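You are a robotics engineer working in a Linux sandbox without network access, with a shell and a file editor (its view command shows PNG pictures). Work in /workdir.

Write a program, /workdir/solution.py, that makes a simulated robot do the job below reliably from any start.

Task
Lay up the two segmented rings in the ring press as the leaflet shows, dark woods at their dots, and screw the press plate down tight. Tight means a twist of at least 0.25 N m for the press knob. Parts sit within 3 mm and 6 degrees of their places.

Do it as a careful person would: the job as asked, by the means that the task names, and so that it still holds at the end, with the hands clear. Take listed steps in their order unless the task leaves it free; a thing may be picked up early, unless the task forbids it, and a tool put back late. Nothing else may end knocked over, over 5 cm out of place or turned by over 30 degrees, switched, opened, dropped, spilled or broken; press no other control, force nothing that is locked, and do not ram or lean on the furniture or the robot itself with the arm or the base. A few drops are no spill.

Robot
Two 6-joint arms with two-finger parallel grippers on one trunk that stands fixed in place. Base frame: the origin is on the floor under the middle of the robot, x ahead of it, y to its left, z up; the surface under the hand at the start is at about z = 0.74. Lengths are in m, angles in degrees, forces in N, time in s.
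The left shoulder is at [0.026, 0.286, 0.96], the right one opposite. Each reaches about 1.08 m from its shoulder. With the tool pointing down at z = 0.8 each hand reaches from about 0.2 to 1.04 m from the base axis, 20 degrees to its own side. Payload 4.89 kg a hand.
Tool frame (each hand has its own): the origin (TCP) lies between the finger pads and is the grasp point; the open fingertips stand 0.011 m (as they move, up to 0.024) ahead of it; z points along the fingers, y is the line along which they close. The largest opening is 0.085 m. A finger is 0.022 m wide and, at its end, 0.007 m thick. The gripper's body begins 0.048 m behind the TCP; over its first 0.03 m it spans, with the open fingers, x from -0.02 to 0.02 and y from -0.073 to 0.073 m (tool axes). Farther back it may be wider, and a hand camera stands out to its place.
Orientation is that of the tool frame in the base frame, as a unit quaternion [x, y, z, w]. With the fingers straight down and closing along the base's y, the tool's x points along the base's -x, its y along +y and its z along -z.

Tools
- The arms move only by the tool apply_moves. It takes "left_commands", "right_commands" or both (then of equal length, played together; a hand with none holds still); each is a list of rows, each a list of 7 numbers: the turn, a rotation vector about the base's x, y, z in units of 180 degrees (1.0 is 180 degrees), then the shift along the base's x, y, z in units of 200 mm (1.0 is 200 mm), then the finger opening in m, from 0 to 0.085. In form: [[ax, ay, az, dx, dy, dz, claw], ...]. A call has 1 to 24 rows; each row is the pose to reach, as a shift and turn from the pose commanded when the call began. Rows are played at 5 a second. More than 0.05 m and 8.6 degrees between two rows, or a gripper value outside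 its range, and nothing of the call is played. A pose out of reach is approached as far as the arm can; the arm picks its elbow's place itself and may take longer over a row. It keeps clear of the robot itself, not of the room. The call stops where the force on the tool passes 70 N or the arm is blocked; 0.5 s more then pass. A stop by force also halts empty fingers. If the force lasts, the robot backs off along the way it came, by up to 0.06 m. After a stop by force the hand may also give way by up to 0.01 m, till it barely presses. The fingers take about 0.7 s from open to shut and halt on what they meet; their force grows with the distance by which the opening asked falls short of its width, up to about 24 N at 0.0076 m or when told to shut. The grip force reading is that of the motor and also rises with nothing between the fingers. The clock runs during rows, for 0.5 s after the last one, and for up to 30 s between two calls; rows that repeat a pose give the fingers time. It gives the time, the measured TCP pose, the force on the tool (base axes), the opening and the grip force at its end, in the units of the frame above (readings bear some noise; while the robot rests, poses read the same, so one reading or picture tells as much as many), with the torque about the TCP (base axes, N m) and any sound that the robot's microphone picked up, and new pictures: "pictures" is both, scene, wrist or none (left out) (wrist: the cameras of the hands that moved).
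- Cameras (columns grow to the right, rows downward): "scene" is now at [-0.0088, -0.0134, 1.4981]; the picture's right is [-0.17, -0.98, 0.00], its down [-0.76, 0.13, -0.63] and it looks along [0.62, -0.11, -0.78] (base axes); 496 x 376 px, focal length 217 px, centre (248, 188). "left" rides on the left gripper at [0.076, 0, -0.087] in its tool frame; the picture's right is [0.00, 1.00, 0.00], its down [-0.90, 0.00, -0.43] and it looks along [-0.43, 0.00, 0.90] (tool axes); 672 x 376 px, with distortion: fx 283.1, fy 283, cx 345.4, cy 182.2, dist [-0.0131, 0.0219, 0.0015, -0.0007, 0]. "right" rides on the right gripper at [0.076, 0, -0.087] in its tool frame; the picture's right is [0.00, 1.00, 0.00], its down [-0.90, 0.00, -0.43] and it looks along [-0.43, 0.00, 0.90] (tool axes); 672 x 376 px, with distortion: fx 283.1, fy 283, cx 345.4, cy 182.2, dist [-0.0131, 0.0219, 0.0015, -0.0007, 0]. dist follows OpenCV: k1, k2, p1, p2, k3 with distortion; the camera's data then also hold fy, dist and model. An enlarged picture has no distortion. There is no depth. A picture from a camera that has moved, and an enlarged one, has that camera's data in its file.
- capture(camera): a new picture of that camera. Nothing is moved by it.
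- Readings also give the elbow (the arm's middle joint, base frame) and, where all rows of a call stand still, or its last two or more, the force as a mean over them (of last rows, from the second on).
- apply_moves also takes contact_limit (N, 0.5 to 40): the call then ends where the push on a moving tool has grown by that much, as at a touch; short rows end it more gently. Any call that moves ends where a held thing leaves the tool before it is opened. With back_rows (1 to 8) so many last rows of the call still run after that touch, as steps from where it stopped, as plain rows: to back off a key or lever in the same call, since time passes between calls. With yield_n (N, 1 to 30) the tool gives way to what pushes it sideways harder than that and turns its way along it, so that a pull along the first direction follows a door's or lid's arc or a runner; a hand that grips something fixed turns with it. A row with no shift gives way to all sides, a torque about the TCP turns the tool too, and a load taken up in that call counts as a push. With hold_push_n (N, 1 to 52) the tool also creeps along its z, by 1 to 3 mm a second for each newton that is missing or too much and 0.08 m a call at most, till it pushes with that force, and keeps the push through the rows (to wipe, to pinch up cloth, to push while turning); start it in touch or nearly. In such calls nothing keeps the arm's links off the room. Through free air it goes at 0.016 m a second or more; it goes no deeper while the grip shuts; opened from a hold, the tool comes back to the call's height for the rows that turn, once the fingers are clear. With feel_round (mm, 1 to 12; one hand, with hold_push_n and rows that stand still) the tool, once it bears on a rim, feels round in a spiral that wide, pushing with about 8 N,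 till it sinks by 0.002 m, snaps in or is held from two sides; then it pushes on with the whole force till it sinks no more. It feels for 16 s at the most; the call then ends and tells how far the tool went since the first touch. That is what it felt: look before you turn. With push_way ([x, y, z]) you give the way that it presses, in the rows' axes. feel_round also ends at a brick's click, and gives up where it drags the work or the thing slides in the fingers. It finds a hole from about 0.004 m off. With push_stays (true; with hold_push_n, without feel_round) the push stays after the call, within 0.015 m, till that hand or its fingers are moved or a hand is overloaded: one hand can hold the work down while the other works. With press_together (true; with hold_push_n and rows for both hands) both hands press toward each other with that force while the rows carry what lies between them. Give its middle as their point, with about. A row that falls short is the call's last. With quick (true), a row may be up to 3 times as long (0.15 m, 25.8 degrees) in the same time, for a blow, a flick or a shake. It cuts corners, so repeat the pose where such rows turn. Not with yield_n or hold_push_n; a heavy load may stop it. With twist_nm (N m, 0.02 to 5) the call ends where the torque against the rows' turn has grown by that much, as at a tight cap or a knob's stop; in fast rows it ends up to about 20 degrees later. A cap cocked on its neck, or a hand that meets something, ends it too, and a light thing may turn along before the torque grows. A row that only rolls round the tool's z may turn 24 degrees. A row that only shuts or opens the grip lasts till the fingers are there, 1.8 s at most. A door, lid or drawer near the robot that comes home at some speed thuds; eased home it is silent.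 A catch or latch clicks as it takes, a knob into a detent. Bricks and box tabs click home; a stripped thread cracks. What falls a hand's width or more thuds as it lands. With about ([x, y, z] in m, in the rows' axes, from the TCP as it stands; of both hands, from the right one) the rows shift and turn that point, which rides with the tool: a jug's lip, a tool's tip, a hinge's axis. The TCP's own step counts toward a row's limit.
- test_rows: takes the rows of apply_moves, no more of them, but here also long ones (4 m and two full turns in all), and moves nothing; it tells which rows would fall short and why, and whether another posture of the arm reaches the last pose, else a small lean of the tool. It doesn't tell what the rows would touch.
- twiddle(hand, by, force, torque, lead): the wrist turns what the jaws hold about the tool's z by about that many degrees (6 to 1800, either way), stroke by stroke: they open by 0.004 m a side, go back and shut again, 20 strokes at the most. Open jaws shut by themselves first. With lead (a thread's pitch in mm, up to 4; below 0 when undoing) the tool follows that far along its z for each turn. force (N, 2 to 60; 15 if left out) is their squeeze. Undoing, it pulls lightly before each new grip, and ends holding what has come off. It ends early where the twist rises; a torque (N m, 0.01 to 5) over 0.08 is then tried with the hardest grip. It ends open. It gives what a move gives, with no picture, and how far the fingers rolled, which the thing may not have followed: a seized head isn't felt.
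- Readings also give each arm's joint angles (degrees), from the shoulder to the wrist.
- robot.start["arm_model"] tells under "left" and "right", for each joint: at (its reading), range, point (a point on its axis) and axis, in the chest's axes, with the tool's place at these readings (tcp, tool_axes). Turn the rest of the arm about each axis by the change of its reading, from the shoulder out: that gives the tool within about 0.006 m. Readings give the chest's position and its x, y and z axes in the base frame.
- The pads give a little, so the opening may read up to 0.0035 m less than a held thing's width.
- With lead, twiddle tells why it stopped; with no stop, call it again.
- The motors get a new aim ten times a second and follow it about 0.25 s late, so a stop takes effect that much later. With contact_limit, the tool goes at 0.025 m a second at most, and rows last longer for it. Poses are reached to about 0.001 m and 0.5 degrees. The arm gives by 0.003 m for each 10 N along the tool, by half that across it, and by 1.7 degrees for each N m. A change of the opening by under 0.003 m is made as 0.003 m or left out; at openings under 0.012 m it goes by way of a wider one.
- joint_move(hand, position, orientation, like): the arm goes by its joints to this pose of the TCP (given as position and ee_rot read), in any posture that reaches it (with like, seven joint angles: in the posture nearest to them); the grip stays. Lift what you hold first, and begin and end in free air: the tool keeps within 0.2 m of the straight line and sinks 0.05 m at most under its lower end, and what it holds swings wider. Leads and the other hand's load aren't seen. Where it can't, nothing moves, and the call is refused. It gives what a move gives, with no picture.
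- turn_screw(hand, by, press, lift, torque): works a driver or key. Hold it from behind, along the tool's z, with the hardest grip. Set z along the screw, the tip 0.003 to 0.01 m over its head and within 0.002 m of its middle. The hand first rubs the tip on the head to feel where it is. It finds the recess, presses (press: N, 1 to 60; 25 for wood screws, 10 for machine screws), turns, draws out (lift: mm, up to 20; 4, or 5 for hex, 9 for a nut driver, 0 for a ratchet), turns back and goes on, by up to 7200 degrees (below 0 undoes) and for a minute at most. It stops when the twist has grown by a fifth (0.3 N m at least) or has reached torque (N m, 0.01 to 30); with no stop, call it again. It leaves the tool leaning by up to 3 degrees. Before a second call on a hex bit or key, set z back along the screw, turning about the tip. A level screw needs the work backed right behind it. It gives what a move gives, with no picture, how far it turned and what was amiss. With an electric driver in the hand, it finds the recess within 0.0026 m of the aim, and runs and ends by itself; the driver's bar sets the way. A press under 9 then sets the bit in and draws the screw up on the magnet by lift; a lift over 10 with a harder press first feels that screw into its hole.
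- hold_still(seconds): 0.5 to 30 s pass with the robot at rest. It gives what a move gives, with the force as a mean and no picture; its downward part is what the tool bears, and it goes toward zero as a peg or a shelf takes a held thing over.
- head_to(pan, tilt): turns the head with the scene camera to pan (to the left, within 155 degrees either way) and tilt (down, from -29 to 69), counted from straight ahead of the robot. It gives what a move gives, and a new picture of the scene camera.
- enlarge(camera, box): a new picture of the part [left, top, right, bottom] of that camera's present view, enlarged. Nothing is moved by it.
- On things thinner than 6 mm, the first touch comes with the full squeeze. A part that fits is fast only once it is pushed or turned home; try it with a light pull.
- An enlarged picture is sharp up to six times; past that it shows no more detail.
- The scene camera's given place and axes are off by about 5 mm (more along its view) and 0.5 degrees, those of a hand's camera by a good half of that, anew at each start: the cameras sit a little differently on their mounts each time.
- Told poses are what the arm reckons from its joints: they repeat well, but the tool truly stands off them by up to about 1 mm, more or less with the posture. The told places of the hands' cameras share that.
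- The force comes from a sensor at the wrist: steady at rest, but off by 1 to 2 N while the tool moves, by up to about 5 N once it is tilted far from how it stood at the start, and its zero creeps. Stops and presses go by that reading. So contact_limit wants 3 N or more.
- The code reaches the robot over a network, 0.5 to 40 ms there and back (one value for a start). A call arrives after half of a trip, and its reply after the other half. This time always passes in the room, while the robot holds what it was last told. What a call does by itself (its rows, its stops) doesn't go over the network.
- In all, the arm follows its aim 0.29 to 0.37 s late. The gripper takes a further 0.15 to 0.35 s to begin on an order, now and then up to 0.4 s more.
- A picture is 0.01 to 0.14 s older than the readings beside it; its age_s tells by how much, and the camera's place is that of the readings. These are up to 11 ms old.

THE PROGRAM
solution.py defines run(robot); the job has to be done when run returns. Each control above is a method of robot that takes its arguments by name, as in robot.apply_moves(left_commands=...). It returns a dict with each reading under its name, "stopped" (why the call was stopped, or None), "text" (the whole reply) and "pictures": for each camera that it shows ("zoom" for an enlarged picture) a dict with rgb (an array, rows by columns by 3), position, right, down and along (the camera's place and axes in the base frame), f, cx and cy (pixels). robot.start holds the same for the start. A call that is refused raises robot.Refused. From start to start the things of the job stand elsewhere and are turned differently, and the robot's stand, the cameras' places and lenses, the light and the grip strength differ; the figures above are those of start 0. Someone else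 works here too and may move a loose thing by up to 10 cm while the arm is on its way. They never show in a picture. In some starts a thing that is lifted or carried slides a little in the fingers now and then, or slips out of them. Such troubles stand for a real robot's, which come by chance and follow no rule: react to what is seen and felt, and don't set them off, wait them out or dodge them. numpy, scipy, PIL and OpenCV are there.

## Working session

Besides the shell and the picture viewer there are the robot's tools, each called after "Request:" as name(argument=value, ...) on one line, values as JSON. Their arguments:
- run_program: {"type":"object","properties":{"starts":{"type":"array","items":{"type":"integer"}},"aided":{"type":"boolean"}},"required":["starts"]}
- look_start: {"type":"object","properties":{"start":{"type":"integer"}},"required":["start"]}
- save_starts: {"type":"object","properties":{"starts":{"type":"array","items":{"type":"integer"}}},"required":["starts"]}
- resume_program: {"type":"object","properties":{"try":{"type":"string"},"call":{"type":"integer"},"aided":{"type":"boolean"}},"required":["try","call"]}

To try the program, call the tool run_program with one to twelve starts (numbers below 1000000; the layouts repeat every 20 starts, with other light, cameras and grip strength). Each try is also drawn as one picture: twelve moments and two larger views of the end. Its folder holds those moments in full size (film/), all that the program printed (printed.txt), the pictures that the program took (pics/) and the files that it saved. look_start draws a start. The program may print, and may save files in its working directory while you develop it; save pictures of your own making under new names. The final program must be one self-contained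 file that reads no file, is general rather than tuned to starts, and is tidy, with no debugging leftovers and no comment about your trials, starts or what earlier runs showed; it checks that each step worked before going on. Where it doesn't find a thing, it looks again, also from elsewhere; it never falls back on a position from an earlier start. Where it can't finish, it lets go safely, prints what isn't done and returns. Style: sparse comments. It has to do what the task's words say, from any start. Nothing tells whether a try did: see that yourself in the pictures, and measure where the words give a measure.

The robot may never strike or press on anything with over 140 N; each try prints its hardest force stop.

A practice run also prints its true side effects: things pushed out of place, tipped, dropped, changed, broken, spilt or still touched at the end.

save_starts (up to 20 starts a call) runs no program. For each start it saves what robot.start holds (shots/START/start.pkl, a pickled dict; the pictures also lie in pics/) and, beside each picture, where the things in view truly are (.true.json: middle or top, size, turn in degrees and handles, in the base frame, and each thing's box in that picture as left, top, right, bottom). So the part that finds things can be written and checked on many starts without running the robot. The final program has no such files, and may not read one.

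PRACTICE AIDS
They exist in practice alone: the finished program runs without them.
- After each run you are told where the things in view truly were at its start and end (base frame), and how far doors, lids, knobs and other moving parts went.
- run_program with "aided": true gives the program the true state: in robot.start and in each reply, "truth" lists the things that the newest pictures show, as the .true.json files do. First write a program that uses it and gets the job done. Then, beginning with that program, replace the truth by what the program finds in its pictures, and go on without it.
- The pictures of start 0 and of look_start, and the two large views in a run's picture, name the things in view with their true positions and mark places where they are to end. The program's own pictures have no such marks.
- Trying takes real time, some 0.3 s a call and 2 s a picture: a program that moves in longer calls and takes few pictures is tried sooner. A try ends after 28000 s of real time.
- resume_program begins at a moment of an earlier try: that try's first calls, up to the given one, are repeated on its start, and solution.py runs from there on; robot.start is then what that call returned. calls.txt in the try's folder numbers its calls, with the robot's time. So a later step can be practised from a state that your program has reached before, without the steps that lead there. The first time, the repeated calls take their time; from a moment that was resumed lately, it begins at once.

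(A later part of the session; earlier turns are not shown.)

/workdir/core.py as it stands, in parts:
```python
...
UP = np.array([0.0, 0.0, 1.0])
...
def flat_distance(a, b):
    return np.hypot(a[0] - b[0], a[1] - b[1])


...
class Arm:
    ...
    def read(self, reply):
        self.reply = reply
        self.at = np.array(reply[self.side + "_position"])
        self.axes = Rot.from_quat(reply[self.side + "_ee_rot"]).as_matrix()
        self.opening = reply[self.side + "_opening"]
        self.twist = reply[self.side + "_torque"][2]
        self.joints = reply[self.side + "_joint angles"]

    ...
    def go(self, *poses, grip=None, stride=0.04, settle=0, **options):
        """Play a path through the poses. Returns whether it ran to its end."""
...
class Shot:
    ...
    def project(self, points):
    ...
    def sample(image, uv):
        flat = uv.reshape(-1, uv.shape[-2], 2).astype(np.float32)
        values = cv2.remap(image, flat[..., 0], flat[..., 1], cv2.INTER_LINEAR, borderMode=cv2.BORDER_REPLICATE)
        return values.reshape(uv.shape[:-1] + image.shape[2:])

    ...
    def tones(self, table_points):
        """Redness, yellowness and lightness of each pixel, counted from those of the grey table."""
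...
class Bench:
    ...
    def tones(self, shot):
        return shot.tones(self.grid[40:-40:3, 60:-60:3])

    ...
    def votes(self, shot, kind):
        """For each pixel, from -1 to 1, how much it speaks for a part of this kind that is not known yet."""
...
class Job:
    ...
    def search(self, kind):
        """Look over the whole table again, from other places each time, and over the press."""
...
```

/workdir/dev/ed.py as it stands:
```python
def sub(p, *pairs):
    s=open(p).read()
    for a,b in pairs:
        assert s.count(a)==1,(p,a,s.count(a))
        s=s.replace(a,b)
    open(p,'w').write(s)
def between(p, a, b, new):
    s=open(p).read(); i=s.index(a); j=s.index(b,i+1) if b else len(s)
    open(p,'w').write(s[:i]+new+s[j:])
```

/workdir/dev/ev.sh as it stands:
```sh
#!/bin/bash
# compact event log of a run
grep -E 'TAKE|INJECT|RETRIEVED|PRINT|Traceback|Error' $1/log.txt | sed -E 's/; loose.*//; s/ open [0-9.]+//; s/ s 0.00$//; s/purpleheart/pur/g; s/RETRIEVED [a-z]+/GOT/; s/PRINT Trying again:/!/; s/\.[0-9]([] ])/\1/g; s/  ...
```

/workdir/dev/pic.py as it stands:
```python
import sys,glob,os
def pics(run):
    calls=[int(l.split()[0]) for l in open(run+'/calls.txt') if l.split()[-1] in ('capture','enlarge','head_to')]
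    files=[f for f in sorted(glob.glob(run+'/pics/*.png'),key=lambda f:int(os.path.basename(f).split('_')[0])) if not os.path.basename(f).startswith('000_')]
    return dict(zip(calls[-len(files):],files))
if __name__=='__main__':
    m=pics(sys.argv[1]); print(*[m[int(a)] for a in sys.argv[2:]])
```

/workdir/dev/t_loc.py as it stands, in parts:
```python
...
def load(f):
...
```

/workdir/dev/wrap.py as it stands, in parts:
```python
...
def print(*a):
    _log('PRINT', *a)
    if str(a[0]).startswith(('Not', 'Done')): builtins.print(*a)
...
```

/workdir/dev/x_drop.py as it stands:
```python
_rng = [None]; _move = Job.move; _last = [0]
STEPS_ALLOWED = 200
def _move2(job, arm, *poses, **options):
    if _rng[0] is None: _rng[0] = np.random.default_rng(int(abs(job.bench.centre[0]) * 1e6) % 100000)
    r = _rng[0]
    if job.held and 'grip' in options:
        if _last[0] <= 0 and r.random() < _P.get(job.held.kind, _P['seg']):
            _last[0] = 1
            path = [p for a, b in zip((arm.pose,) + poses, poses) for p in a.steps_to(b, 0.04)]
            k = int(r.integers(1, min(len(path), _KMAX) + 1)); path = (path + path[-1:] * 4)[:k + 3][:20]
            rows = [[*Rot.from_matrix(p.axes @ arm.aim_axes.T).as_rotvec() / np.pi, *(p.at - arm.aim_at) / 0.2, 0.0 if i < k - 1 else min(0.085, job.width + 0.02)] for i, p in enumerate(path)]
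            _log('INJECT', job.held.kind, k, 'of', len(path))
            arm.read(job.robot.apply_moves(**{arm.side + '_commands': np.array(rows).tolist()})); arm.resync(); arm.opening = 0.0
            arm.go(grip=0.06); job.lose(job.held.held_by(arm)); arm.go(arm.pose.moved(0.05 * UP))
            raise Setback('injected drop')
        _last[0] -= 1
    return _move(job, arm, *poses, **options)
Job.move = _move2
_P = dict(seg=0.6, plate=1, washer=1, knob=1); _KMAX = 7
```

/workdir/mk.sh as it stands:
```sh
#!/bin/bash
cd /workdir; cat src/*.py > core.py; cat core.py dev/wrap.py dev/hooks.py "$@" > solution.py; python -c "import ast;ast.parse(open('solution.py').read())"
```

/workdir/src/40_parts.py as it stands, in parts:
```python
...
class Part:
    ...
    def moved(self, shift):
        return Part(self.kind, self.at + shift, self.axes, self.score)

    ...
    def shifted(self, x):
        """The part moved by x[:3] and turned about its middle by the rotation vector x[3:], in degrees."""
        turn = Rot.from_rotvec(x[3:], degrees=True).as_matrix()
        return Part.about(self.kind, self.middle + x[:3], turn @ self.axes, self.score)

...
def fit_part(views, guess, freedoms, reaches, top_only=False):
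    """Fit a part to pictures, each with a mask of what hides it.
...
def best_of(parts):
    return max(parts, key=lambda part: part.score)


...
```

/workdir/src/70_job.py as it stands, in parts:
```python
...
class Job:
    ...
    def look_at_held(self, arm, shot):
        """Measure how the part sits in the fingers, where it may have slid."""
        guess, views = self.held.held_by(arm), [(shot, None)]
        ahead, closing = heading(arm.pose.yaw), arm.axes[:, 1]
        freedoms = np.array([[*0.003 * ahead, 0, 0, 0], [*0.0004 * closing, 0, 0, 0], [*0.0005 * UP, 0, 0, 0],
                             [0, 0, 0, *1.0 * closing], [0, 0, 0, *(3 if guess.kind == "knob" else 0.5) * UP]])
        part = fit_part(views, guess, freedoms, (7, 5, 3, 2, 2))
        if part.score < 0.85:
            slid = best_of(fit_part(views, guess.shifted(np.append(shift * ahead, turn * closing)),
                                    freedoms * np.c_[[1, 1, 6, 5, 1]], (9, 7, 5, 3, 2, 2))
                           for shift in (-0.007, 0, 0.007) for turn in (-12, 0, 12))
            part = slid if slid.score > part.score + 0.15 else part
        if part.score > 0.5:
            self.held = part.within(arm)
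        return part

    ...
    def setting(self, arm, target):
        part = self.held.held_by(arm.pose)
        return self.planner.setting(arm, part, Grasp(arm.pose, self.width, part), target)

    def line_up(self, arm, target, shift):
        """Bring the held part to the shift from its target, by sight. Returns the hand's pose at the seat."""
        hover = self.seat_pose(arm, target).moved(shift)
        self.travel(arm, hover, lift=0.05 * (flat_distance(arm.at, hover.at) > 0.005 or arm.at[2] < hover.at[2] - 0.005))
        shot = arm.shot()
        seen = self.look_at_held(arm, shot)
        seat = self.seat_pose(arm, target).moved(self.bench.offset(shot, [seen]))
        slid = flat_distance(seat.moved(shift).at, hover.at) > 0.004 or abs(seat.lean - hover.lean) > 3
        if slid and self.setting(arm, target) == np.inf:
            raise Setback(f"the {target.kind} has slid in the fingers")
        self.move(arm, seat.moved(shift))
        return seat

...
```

```bash
cd /workdir && cat > dev/slide.py <<'E'
import re,sys,numpy as np
for d in sys.argv[1:]:
    L=open(d+'/log.txt').read().splitlines(); z0=None; held=''
    for i,l in enumerate(L):
        if 'TAKE' in l:
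            m=re.findall(r'\[\s*([-\d.]+)\s+([-\d.]+)\s+([-\d.]+)\s*\]',l); dz=float(m[1][2])-float(m[0][2]); z0=None; kind=l.split()[4]; held=''
        if ' held ' in l and 'before' not in l: held=l[l.index('yaw'):]
        m=re.search(r"apply_moves (\{.*?\}) \[\s*(\S+)\s+(\S+)\s+([-\d.]+)",l)
        if m and "'contact_limit': 5.0" in l: z0=float(m[4])*1000
        elif m and "'contact_limit': 4.0" in l and z0:
            r=round(float(m[4])*1000-z0-dz,1); z0=None
            t=re.search(r'true-est \[\s*(\S+)\s+(\S+)\s+([-\d.]+)',held)
            if abs(r)>1.5 or (t and max(abs(float(x)) for x in t.groups())>1.8): print(d[5:],l.split()[0],kind,r,held)
E
python dev/slide.py runs/016_* runs/021_* | cut -c1-170
```

```text
016_start1 [102 maple 2.7 yaw -44.9 tilt 0.2 s 1.00 tool [-11.9   0.2  33.6]  true-est [ 0.5 -0.4 -0.1] -0.1
016_start1 [117 maple 2.5 yaw 45.0 tilt 0.5 s 0.62 tool [-13.7  -0.6  33.7]  true-est [ 0.9 -0.1 -1.4] -0.0
016_start1 [158 purpleheart 3.0 yaw 112.5 tilt 0.4 s 0.96 tool [-8.1 -1.1 36.3]  true-est [ 0.8 -0.5 -0.6] -0.5Traceback (most recent call last):
  File "/workdir/dev/slide.py", line 7, in <module>
    if ' held ' in l and 'before' not in l: held=l[l.index('yaw'):]
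                                                   ~~~~~~~^^^^^^^
ValueError: substring not found
```

```bash
cd /workdir && sed -i "s/if ' held ' in l and 'before' not in l:/if '] held ' in l and 'yaw' in l:/" dev/slide.py && python dev/slide.py runs/016_* runs/021_* | cut -c1-150; awk '/^\[15[0-9] |^\[16[0-1] /' runs/016_start1/log.txt | cut -c1-170
```

```text
016_start1 [102 maple 2.7 yaw -44.9 tilt 0.2 s 1.00 tool [-11.9   0.2  33.6]  true-est [ 0.5 -0.4 -0.1] -0.1
016_start1 [117 maple 2.5 yaw 45.0 tilt 0.5 s 0.62 tool [-13.7  -0.6  33.7]  true-est [ 0.9 -0.1 -1.4] -0.0
016_start1 [158 purpleheart 3.0 yaw 112.5 tilt 0.4 s 0.96 tool [-8.1 -1.1 36.3]  true-est [ 0.8 -0.5 -0.6] -0.5
016_start10 [167 purpleheart 2.1 yaw -157.7 tilt 0.1 s 1.00 tool [-7.3  0.7 35.6]  true-est [-0.4  0.  -1.5] -0.3
016_start2 [46 walnut 0.0 yaw -179.8 tilt 0.2 s 0.95 tool [-11.6   1.1  33.5]  true-est [-1.9 -0.4 -1.1] -0.2
016_start3 [130 maple 3.8 yaw -45.2 tilt 0.5 s 0.95 tool [-11.2  -0.2  34.4]  true-est [-0.1  0.1  0.1] -0.8
016_start3 [199 purpleheart 3.8 yaw 112.1 tilt 0.5 s 0.79 tool [-7.1 -0.5 37. ]  true-est [-1.  -1.2 -2.4] -0.1
016_start4 [89 walnut 0.1 yaw -0.1 tilt 0.3 s 1.00 tool [-12.6  -0.5  34.2]  true-est [-0.   2.2 -0.2] 0.1
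016_start4 [128 maple 4.6 yaw -45.0 tilt 0.0 s 0.90 tool [-13.5  -0.   33.4]  true-est [1.4 2.  0.2] -0.0
016_start4 [144 maple 8.7 yaw -135.2 tilt 0.3 s 0.95 tool [-12.4  -0.4  34.8]  true-est [ 0.2  0.5 -2. ] 0.2
016_start4 [186 purpleheart 3.5 yaw 112.4 tilt 0.8 s 0.87 tool [-8.5 -0.4 36.5]  true-est [ 0.7  0.6 -1.3] -0.4
016_start4 [203 purpleheart 1.7 yaw -67.5 tilt 0.2 s 0.91 tool [-11.    0.3  35.9]  true-est [ 1.1  2.  -0.6] 0.5
016_start4 [216 cherry 0.3 yaw -22.4 tilt 0.3 s 1.00 tool [-6.6 -0.8 36.6]  true-est [-0.   2.1 -0.2] -0.6
016_start4 [230 cherry 0.5 yaw 157.5 tilt 0.4 s 1.00 tool [-11.3  -0.6  34.2]  true-est [-0.3  2.  -0.2] 0.5
016_start4 [271 cherry 3.0 yaw -112.7 tilt 0.8 s 0.77 tool [-11.2   0.8  34.4]  true-est [ 0.5  0.2 -2.3] -0.3
021_start10 [112 maple 4.1 yaw -45.0 tilt 0.3 s 1.00 tool [-12.    0.5  34. ]  true-est [-0.4 -1.6  0.2] -0.0 ttilt 0
021_start3 [46 walnut 1.7 yaw 90.1 tilt 0.1 s 0.90 tool [-10.    0.2  35.7]  true-est [-0.6 -0.1 -1.2] -0.1 ttilt 2
021_start3 [126 maple 14.0 yaw 44.9 tilt 11.0 s 0.91 tool [-15.3  -0.1  32.9]  true-est [ 1.2 -0.6  1.1] 0.1 ttilt 0
021_start3 [195 maple 2.3 yaw -134.9 tilt 0.3 s 0.95 tool [-12.7  -0.1  33.8]  true-est [-0.   0.1 -2. ] -0.1 ttilt 1
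[150 244s]   . apply_moves {'left_commands': 14} [ 0.5886 -0.1278  0.8065] F [ 0.2 -0.3 -0.4] o 0.0401 | None | 
[152 245s]   . apply_moves {'left_commands': 1} [ 0.5878 -0.1287  0.8064] F [ 0.3 -0.3 -0.4] o 0.0401 | None | 
[153 247s]   . apply_moves {'left_commands': 1, 'contact_limit': 5.0} [ 0.588  -0.1286  0.7746] F [ 0.  -0.3  0.1] o 0.0401 | None | 
[154 248s]   . apply_moves {'left_commands': 1} [ 0.5879 -0.1286  0.7746] F [ 0.1 -0.1  0.3] o 0.0258 | None | 
[155 252s]   . apply_moves {'left_commands': 16} [0.6385 0.0914 0.8442] F [ 0.6 -0.3  0.2] o 0.0258 | None | 
[156 252s] held before [-7.7  0.  35.8]
[156 252s] held purpleheart [648.3  96.5 808.6] yaw 112.5 tilt 0.4 s 0.96 tool [-8.1 -1.1 36.3]  true-est [ 0.8 -0.5 -0.6] -0.5
[156 252s] press [-1.5 -0.1 -0.3] -0.0 score 1.0
[157 253s]   . apply_moves {'left_commands': 1} [0.6381 0.0906 0.8452] F [0.6 0.1 0. ] o 0.0258 | None | 
[158 255s]   . apply_moves {'left_commands': 2, 'contact_limit': 4.0} [0.6381 0.0908 0.8156] F [ 0.4 -0.2  0.6] o 0.0258 | stopped in row 2 (left hand): the force on the 
[159 256s]   . apply_moves {'left_commands': 2} [0.638  0.0906 0.8181] F [ 0.1 -0.4  0.3] o 0.0258 | None | 
[160 257s]   . apply_moves {'left_commands': 1, 'contact_limit': 6.0} [0.6382 0.0905 0.8143] F [ 0.4 -0.3  1.4] o 0.0258 | stopped in row 1 (left hand): the force on the 
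[160 257s] PRINT seat purpleheart [ 0.2356 -0.3967  1.1491]
[161 259s]   . apply_moves {'left_commands': 1} [0.6382 0.0905 0.8144] F [ 0.6 -0.2  0.6] o 0.032 | None | 
```

```bash
cd /workdir && python - <<'E'
import sys; sys.path.insert(0,'dev')
from ed import *
sub('src/70_job.py',('''            slid = best_of(fit_part(views, guess.shifted(np.append(shift * ahead, turn * closing)),
                                    freedoms * np.c_[[1, 1, 6, 5, 1]], (9, 7, 5, 3, 2, 2))
                           for shift in (-0.007, 0, 0.007) for turn in (-12, 0, 12))
''','''            slid = best_of(fit_part(views, guess.moved(shift * ahead - sink * UP), freedoms * np.c_[[1, 1, 3, 1, 1]],
                                    (7, 5, 3, 2, 2))
                           for shift in (-0.006, 0, 0.006) for sink in (0.002, 0.006))
'''),
('''        slid = flat_distance(seat.moved(shift).at, hover.at) > 0.004 or abs(seat.lean - hover.lean) > 3
        if slid and self.setting(arm, target) == np.inf:''','''        if flat_distance(seat.moved(shift).at, hover.at) > 0.004 and self.setting(arm, target) == np.inf:'''))
sub('dev/x_drop.py',("_P = dict(seg=0.6, plate=1, washer=1, knob=1); _KMAX = 7","_P = dict(seg=0.3, plate=0.8, washer=0.8, knob=0.8); _KMAX = 99"),("STEPS_ALLOWED = 200","STEPS_ALLOWED = 100"),
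('''            k = int(r.integers(1, min(len(path), _KMAX) + 1)); path = (path + path[-1:] * 4)[:k + 3][:20]
''','''            k = int(r.integers(1, min(len(path), _KMAX) + 1)); path = (path + path[-1:] * 4)[:k + 3]
            if k > 12:
                arm.go(*path[:k - 6], grip=0.0, stride=0.05); path = path[k - 6:]; k = 6
'''))
E
./mk.sh dev/x_drop.py
```

```text
(no output)
```

Request:
run_program(starts=[16,17,18,19], aided=true)

```text
start 16: the program ran to its end; ended at 4708 s after 3858 calls; force stops 0; side effects: none; picture: runs/022_start16/film.png
truly, at the start (base frame, m): walnut segment middle [0.47, 0.035, 0.75], turned 65.0 degrees; walnut segment middle [0.725, -0.241, 0.75], turned 29.0 degrees; walnut segment middle [0.549, 0.202, 0.75], turned -13.0 degrees; walnut segment middle [0.628, -0.182, 0.75], turned -175.0 degrees; maple segment middle [0.532, 0.07, 0.75], turned -11.0 degrees; maple segment middle [0.707, 0.363, 0.75], turned -101.0 degrees; maple segment middle [0.533, -0.218, 0.75], turned -24.0 degrees; maple segment middle [0.503, 0.288, 0.75], turned 28.0 degrees; purpleheart segment middle [0.716, 0.225, 0.75], turned 155.0 degrees; purpleheart segment middle [0.728, -0.167, 0.75], turned -15.0 degrees; purpleheart segment middle [0.652, -0.11, 0.75], turned -179.0 degrees; purpleheart segment middle [0.825, -0.217, 0.75], turned 116.0 degrees; cherry segment middle [0.629, 0.213, 0.75], turned 179.0 degrees; cherry segment middle [0.867, -0.084, 0.75], turned -19.0 degrees; cherry segment middle [0.777, 0.205, 0.75], turned -177.0 degrees; cherry segment middle [0.769, 0.311, 0.75], turned 4.0 degrees
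truly, at the end (base frame, m): walnut segment middle [0.671, 0.045, 0.768], turned -180.0 degrees; walnut segment middle [0.72, -0.004, 0.768], turned -90.0 degrees; walnut segment middle [0.72, 0.094, 0.768], turned 90.0 degrees; maple segment middle [0.755, 0.08, 0.768], turned 45.0 degrees; maple segment middle [0.686, 0.01, 0.768], turned -135.0 degrees; purpleheart segment middle [0.742, -0.006, 0.788], turned -68.0 degrees; purpleheart segment middle [0.772, 0.065, 0.788], turned 22.0 degrees; purpleheart segment middle [0.669, 0.023, 0.788], turned -158.0 degrees; cherry segment middle [0.669, 0.066, 0.788], turned 158.0 degrees; cherry segment middle [0.741, 0.096, 0.788], turned 67.0 degrees; cherry segment middle [0.699, -0.006, 0.788], turned -113.0 degrees; press plate middle [0.721, 0.045, 0.813], turned -108.0 degrees; nylon washer middle [0.804, 0.003, 0.762], turned -27.0 degrees; press knob middle [0.909, -0.16, 0.753], turned 66.0 degrees; walnut spacer middle [0.635, 0.475, 0.786], turned -90.0 degrees; walnut spacer middle [0.635, 0.425, 0.786], turned -90.0 degrees
Not finished: too many steps had to be repeated. Left to do: 1 washer, 1 knob.

start 17: the program ran to its end; ended at 550 s after 376 calls; force stops 0; side effects: none; picture: runs/022_start17/film.png
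truly, at the start (base frame, m): walnut segment middle [0.447, -0.056, 0.75], turned -175.0 degrees; walnut segment middle [0.632, -0.232, 0.75], turned 2.0 degrees; walnut segment middle [0.645, 0.262, 0.75], turned 78.0 degrees; walnut segment middle [0.573, -0.222, 0.75], turned -168.0 degrees; maple segment middle [0.509, 0.2, 0.75], turned 3.0 degrees; maple segment middle [0.625, 0.331, 0.75], turned 177.0 degrees; maple segment middle [0.494, -0.269, 0.75], turned -131.0 degrees; maple segment middle [0.454, 0.372, 0.75], turned -177.0 degrees; purpleheart segment middle [0.618, 0.179, 0.75], turned -33.0 degrees; purpleheart segment middle [0.65, -0.158, 0.75], turned -3.0 degrees; purpleheart segment middle [0.512, -0.174, 0.75], turned -20.0 degrees; purpleheart segment middle [0.711, -0.292, 0.75], turned -10.0 degrees; cherry segment middle [0.488, 0.074, 0.75], turned 174.0 degrees; cherry segment middle [0.696, -0.136, 0.75], turned -6.0 degrees; cherry segment middle [0.786, 0.08, 0.75], turned 154.0 degrees; cherry segment middle [0.736, 0.33, 0.75], turned 33.0 degrees
truly, at the end (base frame, m): walnut segment middle [0.669, -0.006, 0.768], turned 0.0 degrees; walnut segment middle [0.62, -0.054, 0.768], turned -90.0 degrees; walnut segment middle [0.62, 0.044, 0.768], turned 90.0 degrees; walnut segment middle [0.57, -0.006, 0.768], turned 180.0 degrees; maple segment middle [0.655, -0.04, 0.768], turned -45.0 degrees; maple segment middle [0.647, 0.016, 0.771], turned 131.0 degrees; maple segment middle [0.585, -0.04, 0.768], turned -135.0 degrees; maple segment middle [0.585, 0.029, 0.768], turned 135.0 degrees; purpleheart segment middle [0.618, 0.179, 0.75], turned -33.0 degrees; purpleheart segment middle [0.593, -0.165, 0.75], turned -5.0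 degrees; purpleheart segment middle [0.512, -0.174, 0.75], turned -20.0 degrees; purpleheart segment middle [0.711, -0.292, 0.75], turned -10.0 degrees; cherry segment middle [0.488, 0.074, 0.75], turned 174.0 degrees; cherry segment middle [0.696, -0.136, 0.75], turned -6.0 degrees; cherry segment middle [0.786, 0.08, 0.75], turned 154.0 degrees; cherry segment middle [0.736, 0.33, 0.75], turned 33.0 degrees
Not finished: no loose maple was found. Left to do: 1 maple, 4 purpleheart, 4 cherry, 1 plate, 1 washer, 1 knob.

start 18: the program ran to its end; ended at 1378 s after 915 calls; force stops 0; side effects: none; picture: runs/022_start18/film.png
truly, at the start (base frame, m): walnut segment middle [0.449, -0.127, 0.75], turned 179.0 degrees; walnut segment middle [0.69, -0.3, 0.75], turned -168.0 degrees; walnut segment middle [0.422, 0.144, 0.75], turned 85.0 degrees; walnut segment middle [0.437, -0.231, 0.75], turned 179.0 degrees; maple segment middle [0.39, 0.071, 0.75], turned 115.0 degrees; maple segment middle [0.604, 0.183, 0.75], turned 67.0 degrees; maple segment middle [0.497, -0.279, 0.75], turned -91.0 degrees; maple segment middle [0.423, 0.277, 0.75], turned 11.0 degrees; purpleheart segment middle [0.489, 0.078, 0.75], turned -165.0 degrees; purpleheart segment middle [0.62, -0.211, 0.75], turned -13.0 degrees; purpleheart segment middle [0.542, -0.214, 0.75], turned 164.0 degrees; purpleheart segment middle [0.77, -0.192, 0.75], turned -75.0 degrees; cherry segment middle [0.563, 0.104, 0.75], turned 55.0 degrees; cherry segment middle [0.685, -0.238, 0.75], turned 99.0 degrees; cherry segment middle [0.686, 0.111, 0.75], turned 170.0 degrees; cherry segment middle [0.748, 0.271, 0.75], turned 88.0 degrees
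truly, at the end (base frame, m): walnut segment middle [0.62, -0.006, 0.768], turned 90.0 degrees; walnut segment middle [0.62, -0.105, 0.768], turned -90.0 degrees; walnut segment middle [0.669, -0.056, 0.768], turned 0.0 degrees; walnut segment middle [0.571, -0.055, 0.768], turned -180.0 degrees; maple segment middle [0.654, -0.021, 0.768], turned 45.0 degrees; maple segment middle [0.654, -0.091, 0.768], turned -45.0 degrees; maple segment middle [0.585, -0.09, 0.768], turned -135.0 degrees; maple segment middle [0.586, -0.02, 0.768], turned 135.0 degrees; purpleheart segment middle [0.67, -0.035, 0.788], turned 22.0 degrees; purpleheart segment middle [0.569, -0.076, 0.788], turned -158.0 degrees; purpleheart segment middle [0.597, -0.004, 0.788], turned 113.0 degrees; purpleheart segment middle [0.641, -0.107, 0.788], turned -67.0 degrees; cherry segment middle [0.598, -0.107, 0.788], turned -115.0 degrees; cherry segment middle [0.568, -0.034, 0.788], turned 157.0 degrees; cherry segment middle [0.671, -0.077, 0.788], turned -23.0 degrees; cherry segment middle [0.641, -0.004, 0.788], turned 68.0 degrees
Not finished: too many steps had to be repeated. Left to do: 1 plate, 1 washer, 1 knob.

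start 19: the program ran to its end; ended at 1122 s after 594 calls; force stops 0; side effects: none; picture: runs/022_start19/film.png
truly, at the start (base frame, m): walnut segment middle [0.595, -0.267, 0.75], turned -148.0 degrees; walnut segment middle [0.729, -0.346, 0.75], turned -9.0 degrees; walnut segment middle [0.638, 0.176, 0.75], turned 143.0 degrees; walnut segment middle [0.614, -0.36, 0.75], turned -37.0 degrees; maple segment middle [0.494, -0.004, 0.75], turned -124.0 degrees; maple segment middle [0.693, 0.161, 0.75], turned 179.0 degrees; maple segment middle [0.545, -0.362, 0.75], turned -16.0 degrees; maple segment middle [0.418, 0.054, 0.75], turned -77.0 degrees; purpleheart segment middle [0.667, 0.056, 0.75], turned -87.0 degrees; purpleheart segment middle [0.666, -0.26, 0.75], turned -8.0 degrees; purpleheart segment middle [0.504, -0.184, 0.75], turned -164.0 degrees; purpleheart segment middle [0.798, -0.402, 0.75], turned -97.0 degrees; cherry segment middle [0.589, 0.085, 0.75], turned -170.0 degrees; cherry segment middle [0.756, -0.262, 0.75], turned 68.0 degrees; cherry segment middle [0.859, -0.019, 0.75], turned -160.0 degrees; cherry segment middle [0.822, 0.221, 0.75], turned -115.0 degrees
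truly, at the end (base frame, m): walnut segment middle [0.622, -0.106, 0.768], turned 180.0 degrees; walnut segment middle [0.67, -0.154, 0.768], turned -90.0 degrees; maple segment middle [0.635, -0.141, 0.768], turned -135.0 degrees; purpleheart segment middle [0.648, -0.054, 0.788], turned 114.0 degrees; purpleheart segment middle [0.691, -0.156, 0.788], turned -68.0 degrees; purpleheart segment middle [0.618, -0.127, 0.788], turned -157.0 degrees; cherry segment middle [0.691, -0.053, 0.788], turned 67.0 degrees; cherry segment middle [0.649, -0.157, 0.788], turned -113.0 degrees; cherry segment middle [0.619, -0.085, 0.788], turned 158.0 degrees; press plate middle [0.671, -0.105, 0.813], turned -115.0 degrees; nylon washer middle [0.67, -0.105, 0.832], turned 102.0 degrees; press knob middle [0.67, -0.105, 0.849], turned -158.0 degrees; walnut spacer middle [0.585, 0.425, 0.786], turned -90.0 degrees; walnut spacer middle [0.585, 0.375, 0.786], turned -90.0 degrees; walnut spacer middle [0.585, 0.325, 0.786], turned -90.0 degrees; balance weight middle [0.55, 0.5, 0.75], turned 180.0 degrees
Done: both rings are laid up and the press plate is screwed down tight.
```

```bash
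cd /workdir; dev/ev.sh runs/022_start16 | grep -n -m1 washer; dev/ev.sh runs/022_start16 | sed -n '/TAKE [a-z]* plate/,$p' | head -22; echo ======; dev/ev.sh runs/022_start17 | tail -12; echo =====; dev/ev.sh runs/022_start18 | tail -14
```

```text
50:[480] TAKE right washer [1020 -245 739] yaw 0 tilt 0 s 0.76 cost 5 lean -20 yaw 0 -> washer [719 44 827] yaw 26 tilt 0.0
[447] TAKE left plate [884 255 739] yaw -26 tilt 0 s 0.85 cost 0 lean 0 yaw -27 -> plate [719 44 797] yaw -20 tilt 0.0
[453] INJECT plate 5 of 8
[462] GOT plate [855 212 739] yaw -94 tilt 0 s 0.97 true-est [-114 -116 33] 161 ttilt 0
[468] TAKE left plate [855 212 739] yaw -4 tilt 0 s 0.90 cost 0 lean 0 yaw -5 -> plate [719 44 797] yaw -20 tilt 0.0
[480] TAKE right washer [1020 -245 739] yaw 0 tilt 0 s 0.76 cost 5 lean -20 yaw 0 -> washer [719 44 827] yaw 26 tilt 0.0
[486] INJECT washer 11 of 14
[495] GOT washer [831 11 878. ] yaw 168 tilt 106 s 0.27 true-est [-64 12 -88] 168 ttilt 0
[501] GOT washer [873 -17 858] yaw -148 tilt 41 s 0.28 true-est [-100 42. -73] 125 ttilt 0
[530] GOT washer [718. 44 820] yaw -11 tilt 78 s -0.06 true-est [ 49 -20 -33. ] -11 ttilt 0
[536] GOT washer [853 -17. 859] yaw 140 tilt 58 s 0.27 true-est [-79 37 -73] -163 ttilt 0
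[559] GOT washer [820 31 875] yaw -176 tilt 57 s 0.23 true-est [-46 -8 -90] 153 ttilt 0
[565] GOT washer [851 -20 873] yaw -178 tilt 45 s 0.22 true-est [-77 43 -88] 155 ttilt 0
[574] ! the arm did not get through
[597] GOT washer [726 44 822] yaw -11 tilt 101 s -0.06 true-est [ 49 19 -34. ] 33 ttilt 0
[603] GOT washer [851 -18 857] yaw 126 tilt 53 s 0.30 true-est [-78 38 -72] -149 ttilt 0
[626] GOT washer [822 31 875] yaw -174 tilt 54 s 0.23 true-est [-48 -8 -89] 151 ttilt 0
[632] GOT washer [852 -18 874] yaw -149 tilt 67 s 0.22 true-est [-78 43 -88] 126 ttilt 0
[641] ! the arm did not get through
[664] GOT washer [718 44 820] yaw -11 tilt 78 s -0.06 true-est [ 49. -20 -33] -11 ttilt 0
[670] GOT washer [855 -18 857] yaw 142 tilt 57 s 0.26 true-est [-81 39 -72. ] -165 ttilt 0
[693] GOT washer [820 31 870] yaw -176 tilt 45 s 0.24 true-est [-46 -8 -85] 153 ttilt 0
[699] GOT washer [852 -20 874] yaw -177 tilt 62 s 0.22 true-est [-78 43 -88] 154 ttilt 0
======
[242] GOT maple [543 164 739] yaw -162 tilt 0 s 0.95 true-est [ 0 -0 0] 0 ttilt 180
[248] TAKE left maple [543 164 739] yaw -162 tilt 0 s 0.89 cost 0 lean 37 yaw -72 -> maple [655 29 757] yaw 45 tilt 0.0
[258] ! the maple met something on its way in
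[269] GOT maple [429 -3 739] yaw -135 tilt 0 s 0.89 true-est [ 0 -0 0] 0 ttilt 180
[275] TAKE right maple [429 -3 739] yaw -135 tilt 0 s 0.92 cost 1 lean 37 yaw -46 -> maple [585 -39 757] yaw -135 tilt 0.0
[311] GOT maple [631 19 771. ] yaw -84 tilt 95 s 0.59 true-est [9 4. 1. ] -144 ttilt 90
[317] GOT maple [641 1 778] yaw 53 tilt 94 s 0.52 true-est [11 6 -6] 77 ttilt 90
[340] GOT maple [628 18 781] yaw 41 tilt 88 s 0.60 true-est [ 12 6. -10] 90 ttilt 90
[346] GOT maple [630 19. 782. ] yaw -39 tilt 115 s 0.58 true-est [10 3 -6] 170 ttilt 90
[369] GOT maple [630 17 775] yaw 47 tilt 88 s 0.55 true-est [10 6 -4] 84 ttilt 90
[375] GOT maple [641 1 779] yaw 56 tilt 95 s 0.53 true-est [11 6 -7] 74 ttilt 90
[375] PRINT Not finished: no loose maple was found. Left to do: 1 maple, 4 pur, 4 cherry, 1 plate, 1 washer, 1 knob.
=====
[837] GOT cherry [557 156 739] yaw -141 tilt 0 s 0.62 true-est [-0 0 0] 0 ttilt 0
[837] TAKE left cherry [557 156 739] yaw -141 tilt 0 s 0.69 cost 24 lean 30 yaw 129 -> cherry [671 -76 777] yaw -22 tilt 0.0
[843] ! the grip on a cherry failed
[849] GOT cherry [556. 157 739] yaw -141 tilt 0 s 0.70 true-est [ 0. -0 0] 0 ttilt 0
[855] GOT cherry [556 157 739] yaw -141 tilt 0 s 0.68 true-est [-0 -0 0] 0 ttilt 0
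[855] TAKE right cherry [555 157 739] yaw -141 tilt 0 s 0.81 cost 23 lean 30 yaw 129 -> cherry [671 -76 777] yaw -22 tilt 0.0
[861] ! the grip on a cherry failed
[867] GOT cherry [556 156 739] yaw -141 tilt 0 s 0.66 true-est [-0 0 0] 0 ttilt 0
[873] GOT cherry [556 156 739] yaw -141 tilt 0 s 0.67 true-est [-0 0 0] 0 ttilt 0
[873] TAKE left cherry [557. 156 739] yaw -141 tilt 0 s 0.78 cost 29 lean 30 yaw 128 -> cherry [671 -76 777] yaw -22 tilt 0.0
[894] TAKE left pur [ 641 -109 777] yaw -70 tilt 0 s 0.94 cost 1 lean 30 yaw 20 -> pur [ 641 -106 777] yaw -67 tilt 0.0
[912] TAKE left plate [627 132 739] yaw -0 tilt 0 s 0.68 cost 0 lean 0 yaw -0 -> plate [620 -55 797] yaw -30 tilt 0.0
[914] ! a plate lies otherwise than it seemed
[914] PRINT Not finished: too many steps had to be repeated. Left to do: 1 plate, 1 washer, 1 knob.
```

```bash
cd /workdir && dev/ev.sh runs/022_start18 | cut -c1-125 | awk 'NR>=38' | head -42; python - <<'E'
import sys,cv2,numpy as np
sys.path.insert(0,'dev')
from pic import pics
m=pics('runs/022_start18'); ks=[k for k in m if 830<k<850]; print(ks)
ims=[cv2.imread(m[k]) for k in ks[:6]]
cv2.imwrite('/tmp/a.png',np.vstack([np.hstack(ims[:2]),np.hstack(ims[2:4])]))
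E
```

```text
[396] INJECT plate 8 of 11
[405] GOT plate [709 32 762] yaw 61 tilt 15 s 0.75 true-est [-57 -58. -9. ] -17 ttilt 0
[411] GOT plate [711. 37 764] yaw 58 tilt 19 s 0.46 true-est [-59 -63 -10] -14 ttilt 0
[423] GOT cherry [674 -79 778] yaw -29 tilt 0 s 0.96 true-est [-0 -0 -0] 0 ttilt 0
[429] GOT cherry [640 -25 778] yaw 65 tilt 0 s 0.90 true-est [-0 -0 -0] -0 ttilt 0
[435] GOT pur [713 -60 765] yaw 86 tilt 42 s 0.60 true-est [-3 3. -5] -29 ttilt 0
[441] GOT pur [712 -63. 777] yaw 36 tilt 119 s 0.56 true-est [ 2 0 -4] 20 ttilt 0
[441] TAKE left cherry [674 -79 778] yaw -29 tilt 0 s 0.96 cost 0 lean 30 yaw 61 -> cherry [430 4 739] yaw 135 tilt 0.0
[458] GOT cherry [431 5 739] yaw 135 tilt 0 s 0.85 true-est [-0 -0 0] -0 ttilt 0
[458] TAKE left cherry [640 -25 778] yaw 65 tilt 0 s 0.90 cost 5 lean 30 yaw -25 -> cherry [610 124 739] yaw -135 tilt 0.0
[463] ! the grip on a cherry failed
[469] GOT cherry [640 -25 778] yaw 65 tilt 0 s 0.93 true-est [-0 -0 -0] 0 ttilt 0
[475] TAKE right cherry [640 -25 778] yaw 65 tilt 0 s 0.93 cost 5 lean 37 yaw -25 -> cherry [610 124 739] yaw 45 tilt 0.0
[481] ! the grip on a cherry failed
[487] GOT cherry [641 -27 778] yaw 65 tilt 0 s 0.96 true-est [-0 0 -0] -0 ttilt 0
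[493] TAKE right cherry [641 -27 778] yaw 65 tilt 0 s 0.96 cost 9 lean 37 yaw -25 -> cherry [610 124 739] yaw 45 tilt 0.0
[498] ! the grip on a cherry failed
[504] GOT cherry [641 -27 778] yaw 65 tilt 0 s 0.94 true-est [-0 0 -0] -0 ttilt 0
[510] TAKE left cherry [641 -27 778] yaw 65 tilt 0 s 0.94 cost 11 lean 30 yaw -25 -> cherry [610 124 739] yaw 45 tilt 0.0
[516] INJECT cherry 7 of 10
[525] GOT cherry [629 126 753] yaw 18 tilt 90 s 0.92 true-est [-0 -0 -0] 54 ttilt 90
[525] TAKE left cherry [630 106 753] yaw 18 tilt 89 s 0.92 cost 6 lean 0 yaw 3 -> cherry [614 129. 747] yaw -135 tilt 38.0
[541] GOT cherry [616 129 739] yaw -133 tilt 0 s 0.89 true-est [-0 -0 0] -0 ttilt 0
[564] GOT pur [719 -62 768. ] yaw 114 tilt 58 s 0.64 true-est [-7 0 -5] -57 ttilt 0
[570] GOT pur [716 -54 758] yaw 57 tilt 0 s 0.89 true-est [-0 0 -0] -0 ttilt 0
[570] TAKE right pur [716 -54 758] yaw 57 tilt 0 s 0.89 cost 1 lean 30 yaw 147 -> pur [671 -34 777] yaw 22 tilt 0.0
[575] INJECT pur 7 of 10
[584] GOT pur [688 -32 775] yaw 72 tilt 38 s 0.87 true-est [ 0. 0 -1] 0 ttilt 38
[590] TAKE right pur [688 -32 775] yaw 72 tilt 38 s 0.87 cost 4 lean -20 yaw 162 -> pur [430 -95 739] yaw 45 tilt 0.0
[606] GOT pur [432 -99 739] yaw 46 tilt 0 s 0.94 true-est [-0 0 0] -0 ttilt 0
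[606] TAKE right pur [ 432 -100 739] yaw 46 tilt 0 s 0.92 cost 1 lean 30 yaw 137 -> pur [671 -34 777] yaw 22 tilt 0.0
[626] TAKE right cherry [616 128 739] yaw -133 tilt 0 s 0.87 cost 1 lean 30 yaw -44 -> cherry [641 -4. 777] yaw 67 tilt 0.0
[628] ! a cherry is not where it was
[634] GOT cherry [561 162 764] yaw 139 tilt 103 s 0.09 true-est [ 2 1 -11] 79 ttilt 0
[640] GOT cherry [561 164 759] yaw 128 tilt 86 s 0.09 true-est [ 2. 0 -10] 91 ttilt 0
[640] TAKE left cherry [557. 157 739] yaw -141 tilt 0 s 0.75 cost 1 lean 30 yaw -51 -> cherry [671 -76 777] yaw -22 tilt 0.0
[643] ! a cherry is not where it was
[649] GOT cherry [539. 162 760] yaw 75 tilt 88 s 0.55 true-est [ 7 -1 -11. ] 143 ttilt 0
[655] GOT cherry [542 172 759] yaw 23 tilt 85 s 0.48 true-est [ 10. -5. -10.] -164 ttilt 0
[655] TAKE left cherry [431 5 739] yaw 135 tilt 0 s 0.84 cost 1 lean 30 yaw 45 -> cherry [641 -4. 777] yaw 67 tilt 0.0
[664] ! the cherry met something on its way in
[674] GOT cherry [430 5 739] yaw 44 tilt 0 s 0.91 true-est [-0 -1 0] 0 ttilt 0
[831, 833, 835, 837, 840, 845, 847, 849]
```

View /tmp/a.png

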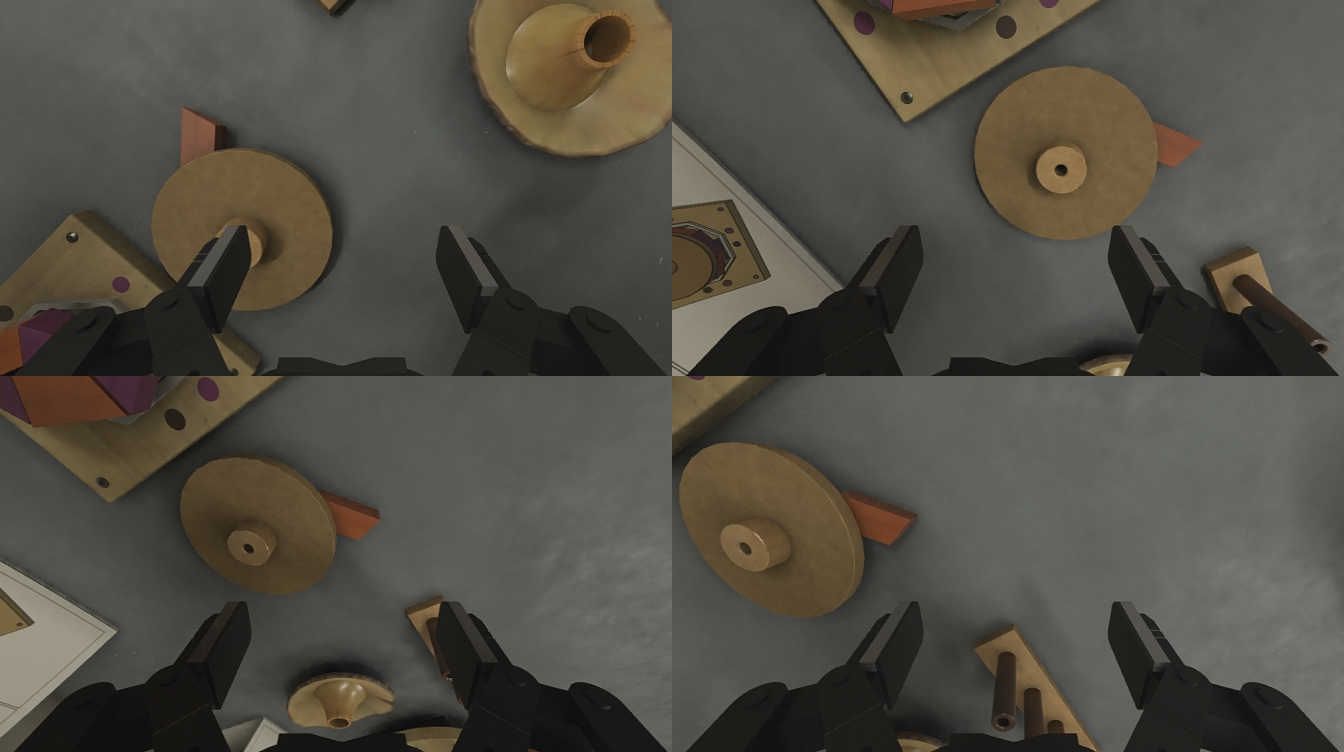

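```bash
cd /workdir && cat > dev/t_votes.py <<'E'
import sys; sys.path[:0]=['/workdir','/workdir/dev']
from t_loc import *
rows=[]
for a in sys.argv[1:]:
    f,*xyz=a.split(',')
    b,shots,kind,near,t=load(f); c=np.array(list(map(float,xyz))) if xyz else np.array(t['centre'])
    print(kind,near*1000,c)
    ims=[]
    for s in shots:
        v=b.votes(s,kind); u=tuple(s.project(c).tolist())
        im=np.clip(s.rgb[:,:,::-1],0,255).astype(np.uint8); vv=cv2.cvtColor(((v+1)*127).astype(np.uint8),cv2.COLOR_GRAY2BGR)
        ims+=[cv2.resize(cv2.getRectSubPix(x,(130,130),u),None,fx=2,fy=2) for x in (im,vv)]
        print(np.round(s.sample(b.tones(s),s.project(c+np.array([[0.007,0,0.004],[-0.007,0,0.004],[0,0.03,-0.004]]))),2).tolist())
    while len(ims)<6: ims.append(0*ims[0])
    rows.append(np.hstack(ims))
cv2.imwrite('/tmp/a.png',np.vstack(rows))
E
python dev/t_votes.py runs/022_start16/locate_0495.pkl,0.804,0.003,0.762 runs/022_start16/locate_0530.pkl,0.804,0.003,0.762 runs/022_start17/locate_0311.pkl runs/022_start17/locate_0317.pkl | cut -c1-200; awk '/^\[57[0-4] /' runs/022_start16/log.txt | cut -c1-330
```

```text
washer [747.   18.2 759.8] [0.8 0.  0.8]
[[0.03999999910593033, 0.07000000029802322, 0.46000000834465027], [0.05000000074505806, 0.10000000149011612, 0.23000000417232513], [0.1599999964237213, 0.33000001311302185, -0.4399999976158142]]
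[[0.20999999344348907, 0.3499999940395355, -0.20000000298023224], [0.20999999344348907, 0.3400000035762787, -0.1899999976158142], [0.20000000298023224, 0.3400000035762787, -0.10000000149011612]]
[[0.20000000298023224, 0.3400000035762787, -0.20999999344348907], [0.1899999976158142, 0.3400000035762787, -0.20999999344348907], [0.20999999344348907, 0.36000001430511475, -0.25]]
washer [719.9  44.1 759.8] [0.8 0.  0.8]
[[0.03999999910593033, 0.09000000357627869, 0.2800000011920929], [0.05999999865889549, 0.10000000149011612, -0.03999999910593033], [0.05999999865889549, 0.05999999865889549, -0.07000000029802322]]
[[0.2199999988079071, 0.3700000047683716, -0.12999999523162842], [0.20999999344348907, 0.3499999940395355, -0.12999999523162842], [0.20000000298023224, 0.3700000047683716, -0.30000001192092896]]
[[0.07000000029802322, 0.11999999731779099, 0.2199999988079071], [0.20000000298023224, 0.3400000035762787, 0.019999999552965164], [0.20000000298023224, 0.3400000035762787, 0.019999999552965164]]
maple [620.2  -5.  759.7] [0.6 0.  0.8]
[[0.11999999731779099, 0.25, 0.4099999964237213], [0.11999999731779099, 0.2199999988079071, 0.44999998807907104], [0.14000000059604645, 0.20999999344348907, -1.090000033378601]]
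[[0.11999999731779099, 0.25, 0.33000001311302185], [0.11999999731779099, 0.25999999046325684, 0.36000001430511475], [0.17000000178813934, 0.2199999988079071, -0.44999998807907104]]
[[0.10999999940395355, 0.23000000417232513, 0.41999998688697815], [0.10999999940395355, 0.25999999046325684, 0.4000000059604645], [0.14000000059604645, 0.28999999165534973, -0.47999998927116394]]
maple [637.9  12.  759.7] [0.6 0.  0.8]
[[0.05000000074505806, 0.07000000029802322, 0.36000001430511475], [0.11999999731779099, 0.25, 0.25999999046325684], [0.15000000596046448, 0.27000001072883606, -0.7200000286102295]]
[[0.11999999731779099, 0.23000000417232513, 0.3499999940395355], [0.11999999731779099, 0.25999999046325684, 0.38999998569488525], [0.15000000596046448, 0.27000001072883606, -0.25999999046325684]]
[[0.10000000149011612, 0.1899999976158142, 0.5600000023841858], [0.07999999821186066, 0.1899999976158142, 0.5400000214576721], [0.11999999731779099, 0.20999999344348907, -1.0199999809265137]]
[570 895s]   . apply_moves {'right_commands': 4} [ 0.8111 -0.0063  0.9568] F [-0.1 -0.2  0.7] T 0.01 o 0.0 | None | 
[572 897s]   . apply_moves {'right_commands': 4} [ 0.8876 -0.0073  0.9729] F [-0.3 -0.1  0. ] T 0.02 o 0.0 | None | right hand out of reach, approached as far as the arm can: row 3 (row 3: joint 3 at its end (1 is at the shoulder); short by 0.025 m and 3.0 degrees)
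[573 898s]   . apply_moves {'right_commands': 2} [ 0.8939 -0.0075  0.9737] F [-0.5  0.1  0.1] T 0.0 o 0.0 | None | right hand out of reach, approached as far as the arm can: row 1 (row 1: joint 3 at its end (1 is at the shoulder); short by 0.019 m and 2.0 degrees)
[574 898s]   . apply_moves {'right_commands': 2} [ 0.8962 -0.0075  0.9745] F [-0.3  0.3 -0.4] T 0.0 o 0.0 | None | right hand out of reach, approached as far as the arm can: row 1 (row 1: joint 3 at its end (1 is at the shoulder); short by 0.017 m and 1.0 degrees)
[574 898s] PRINT Trying again: the arm did not get through
```

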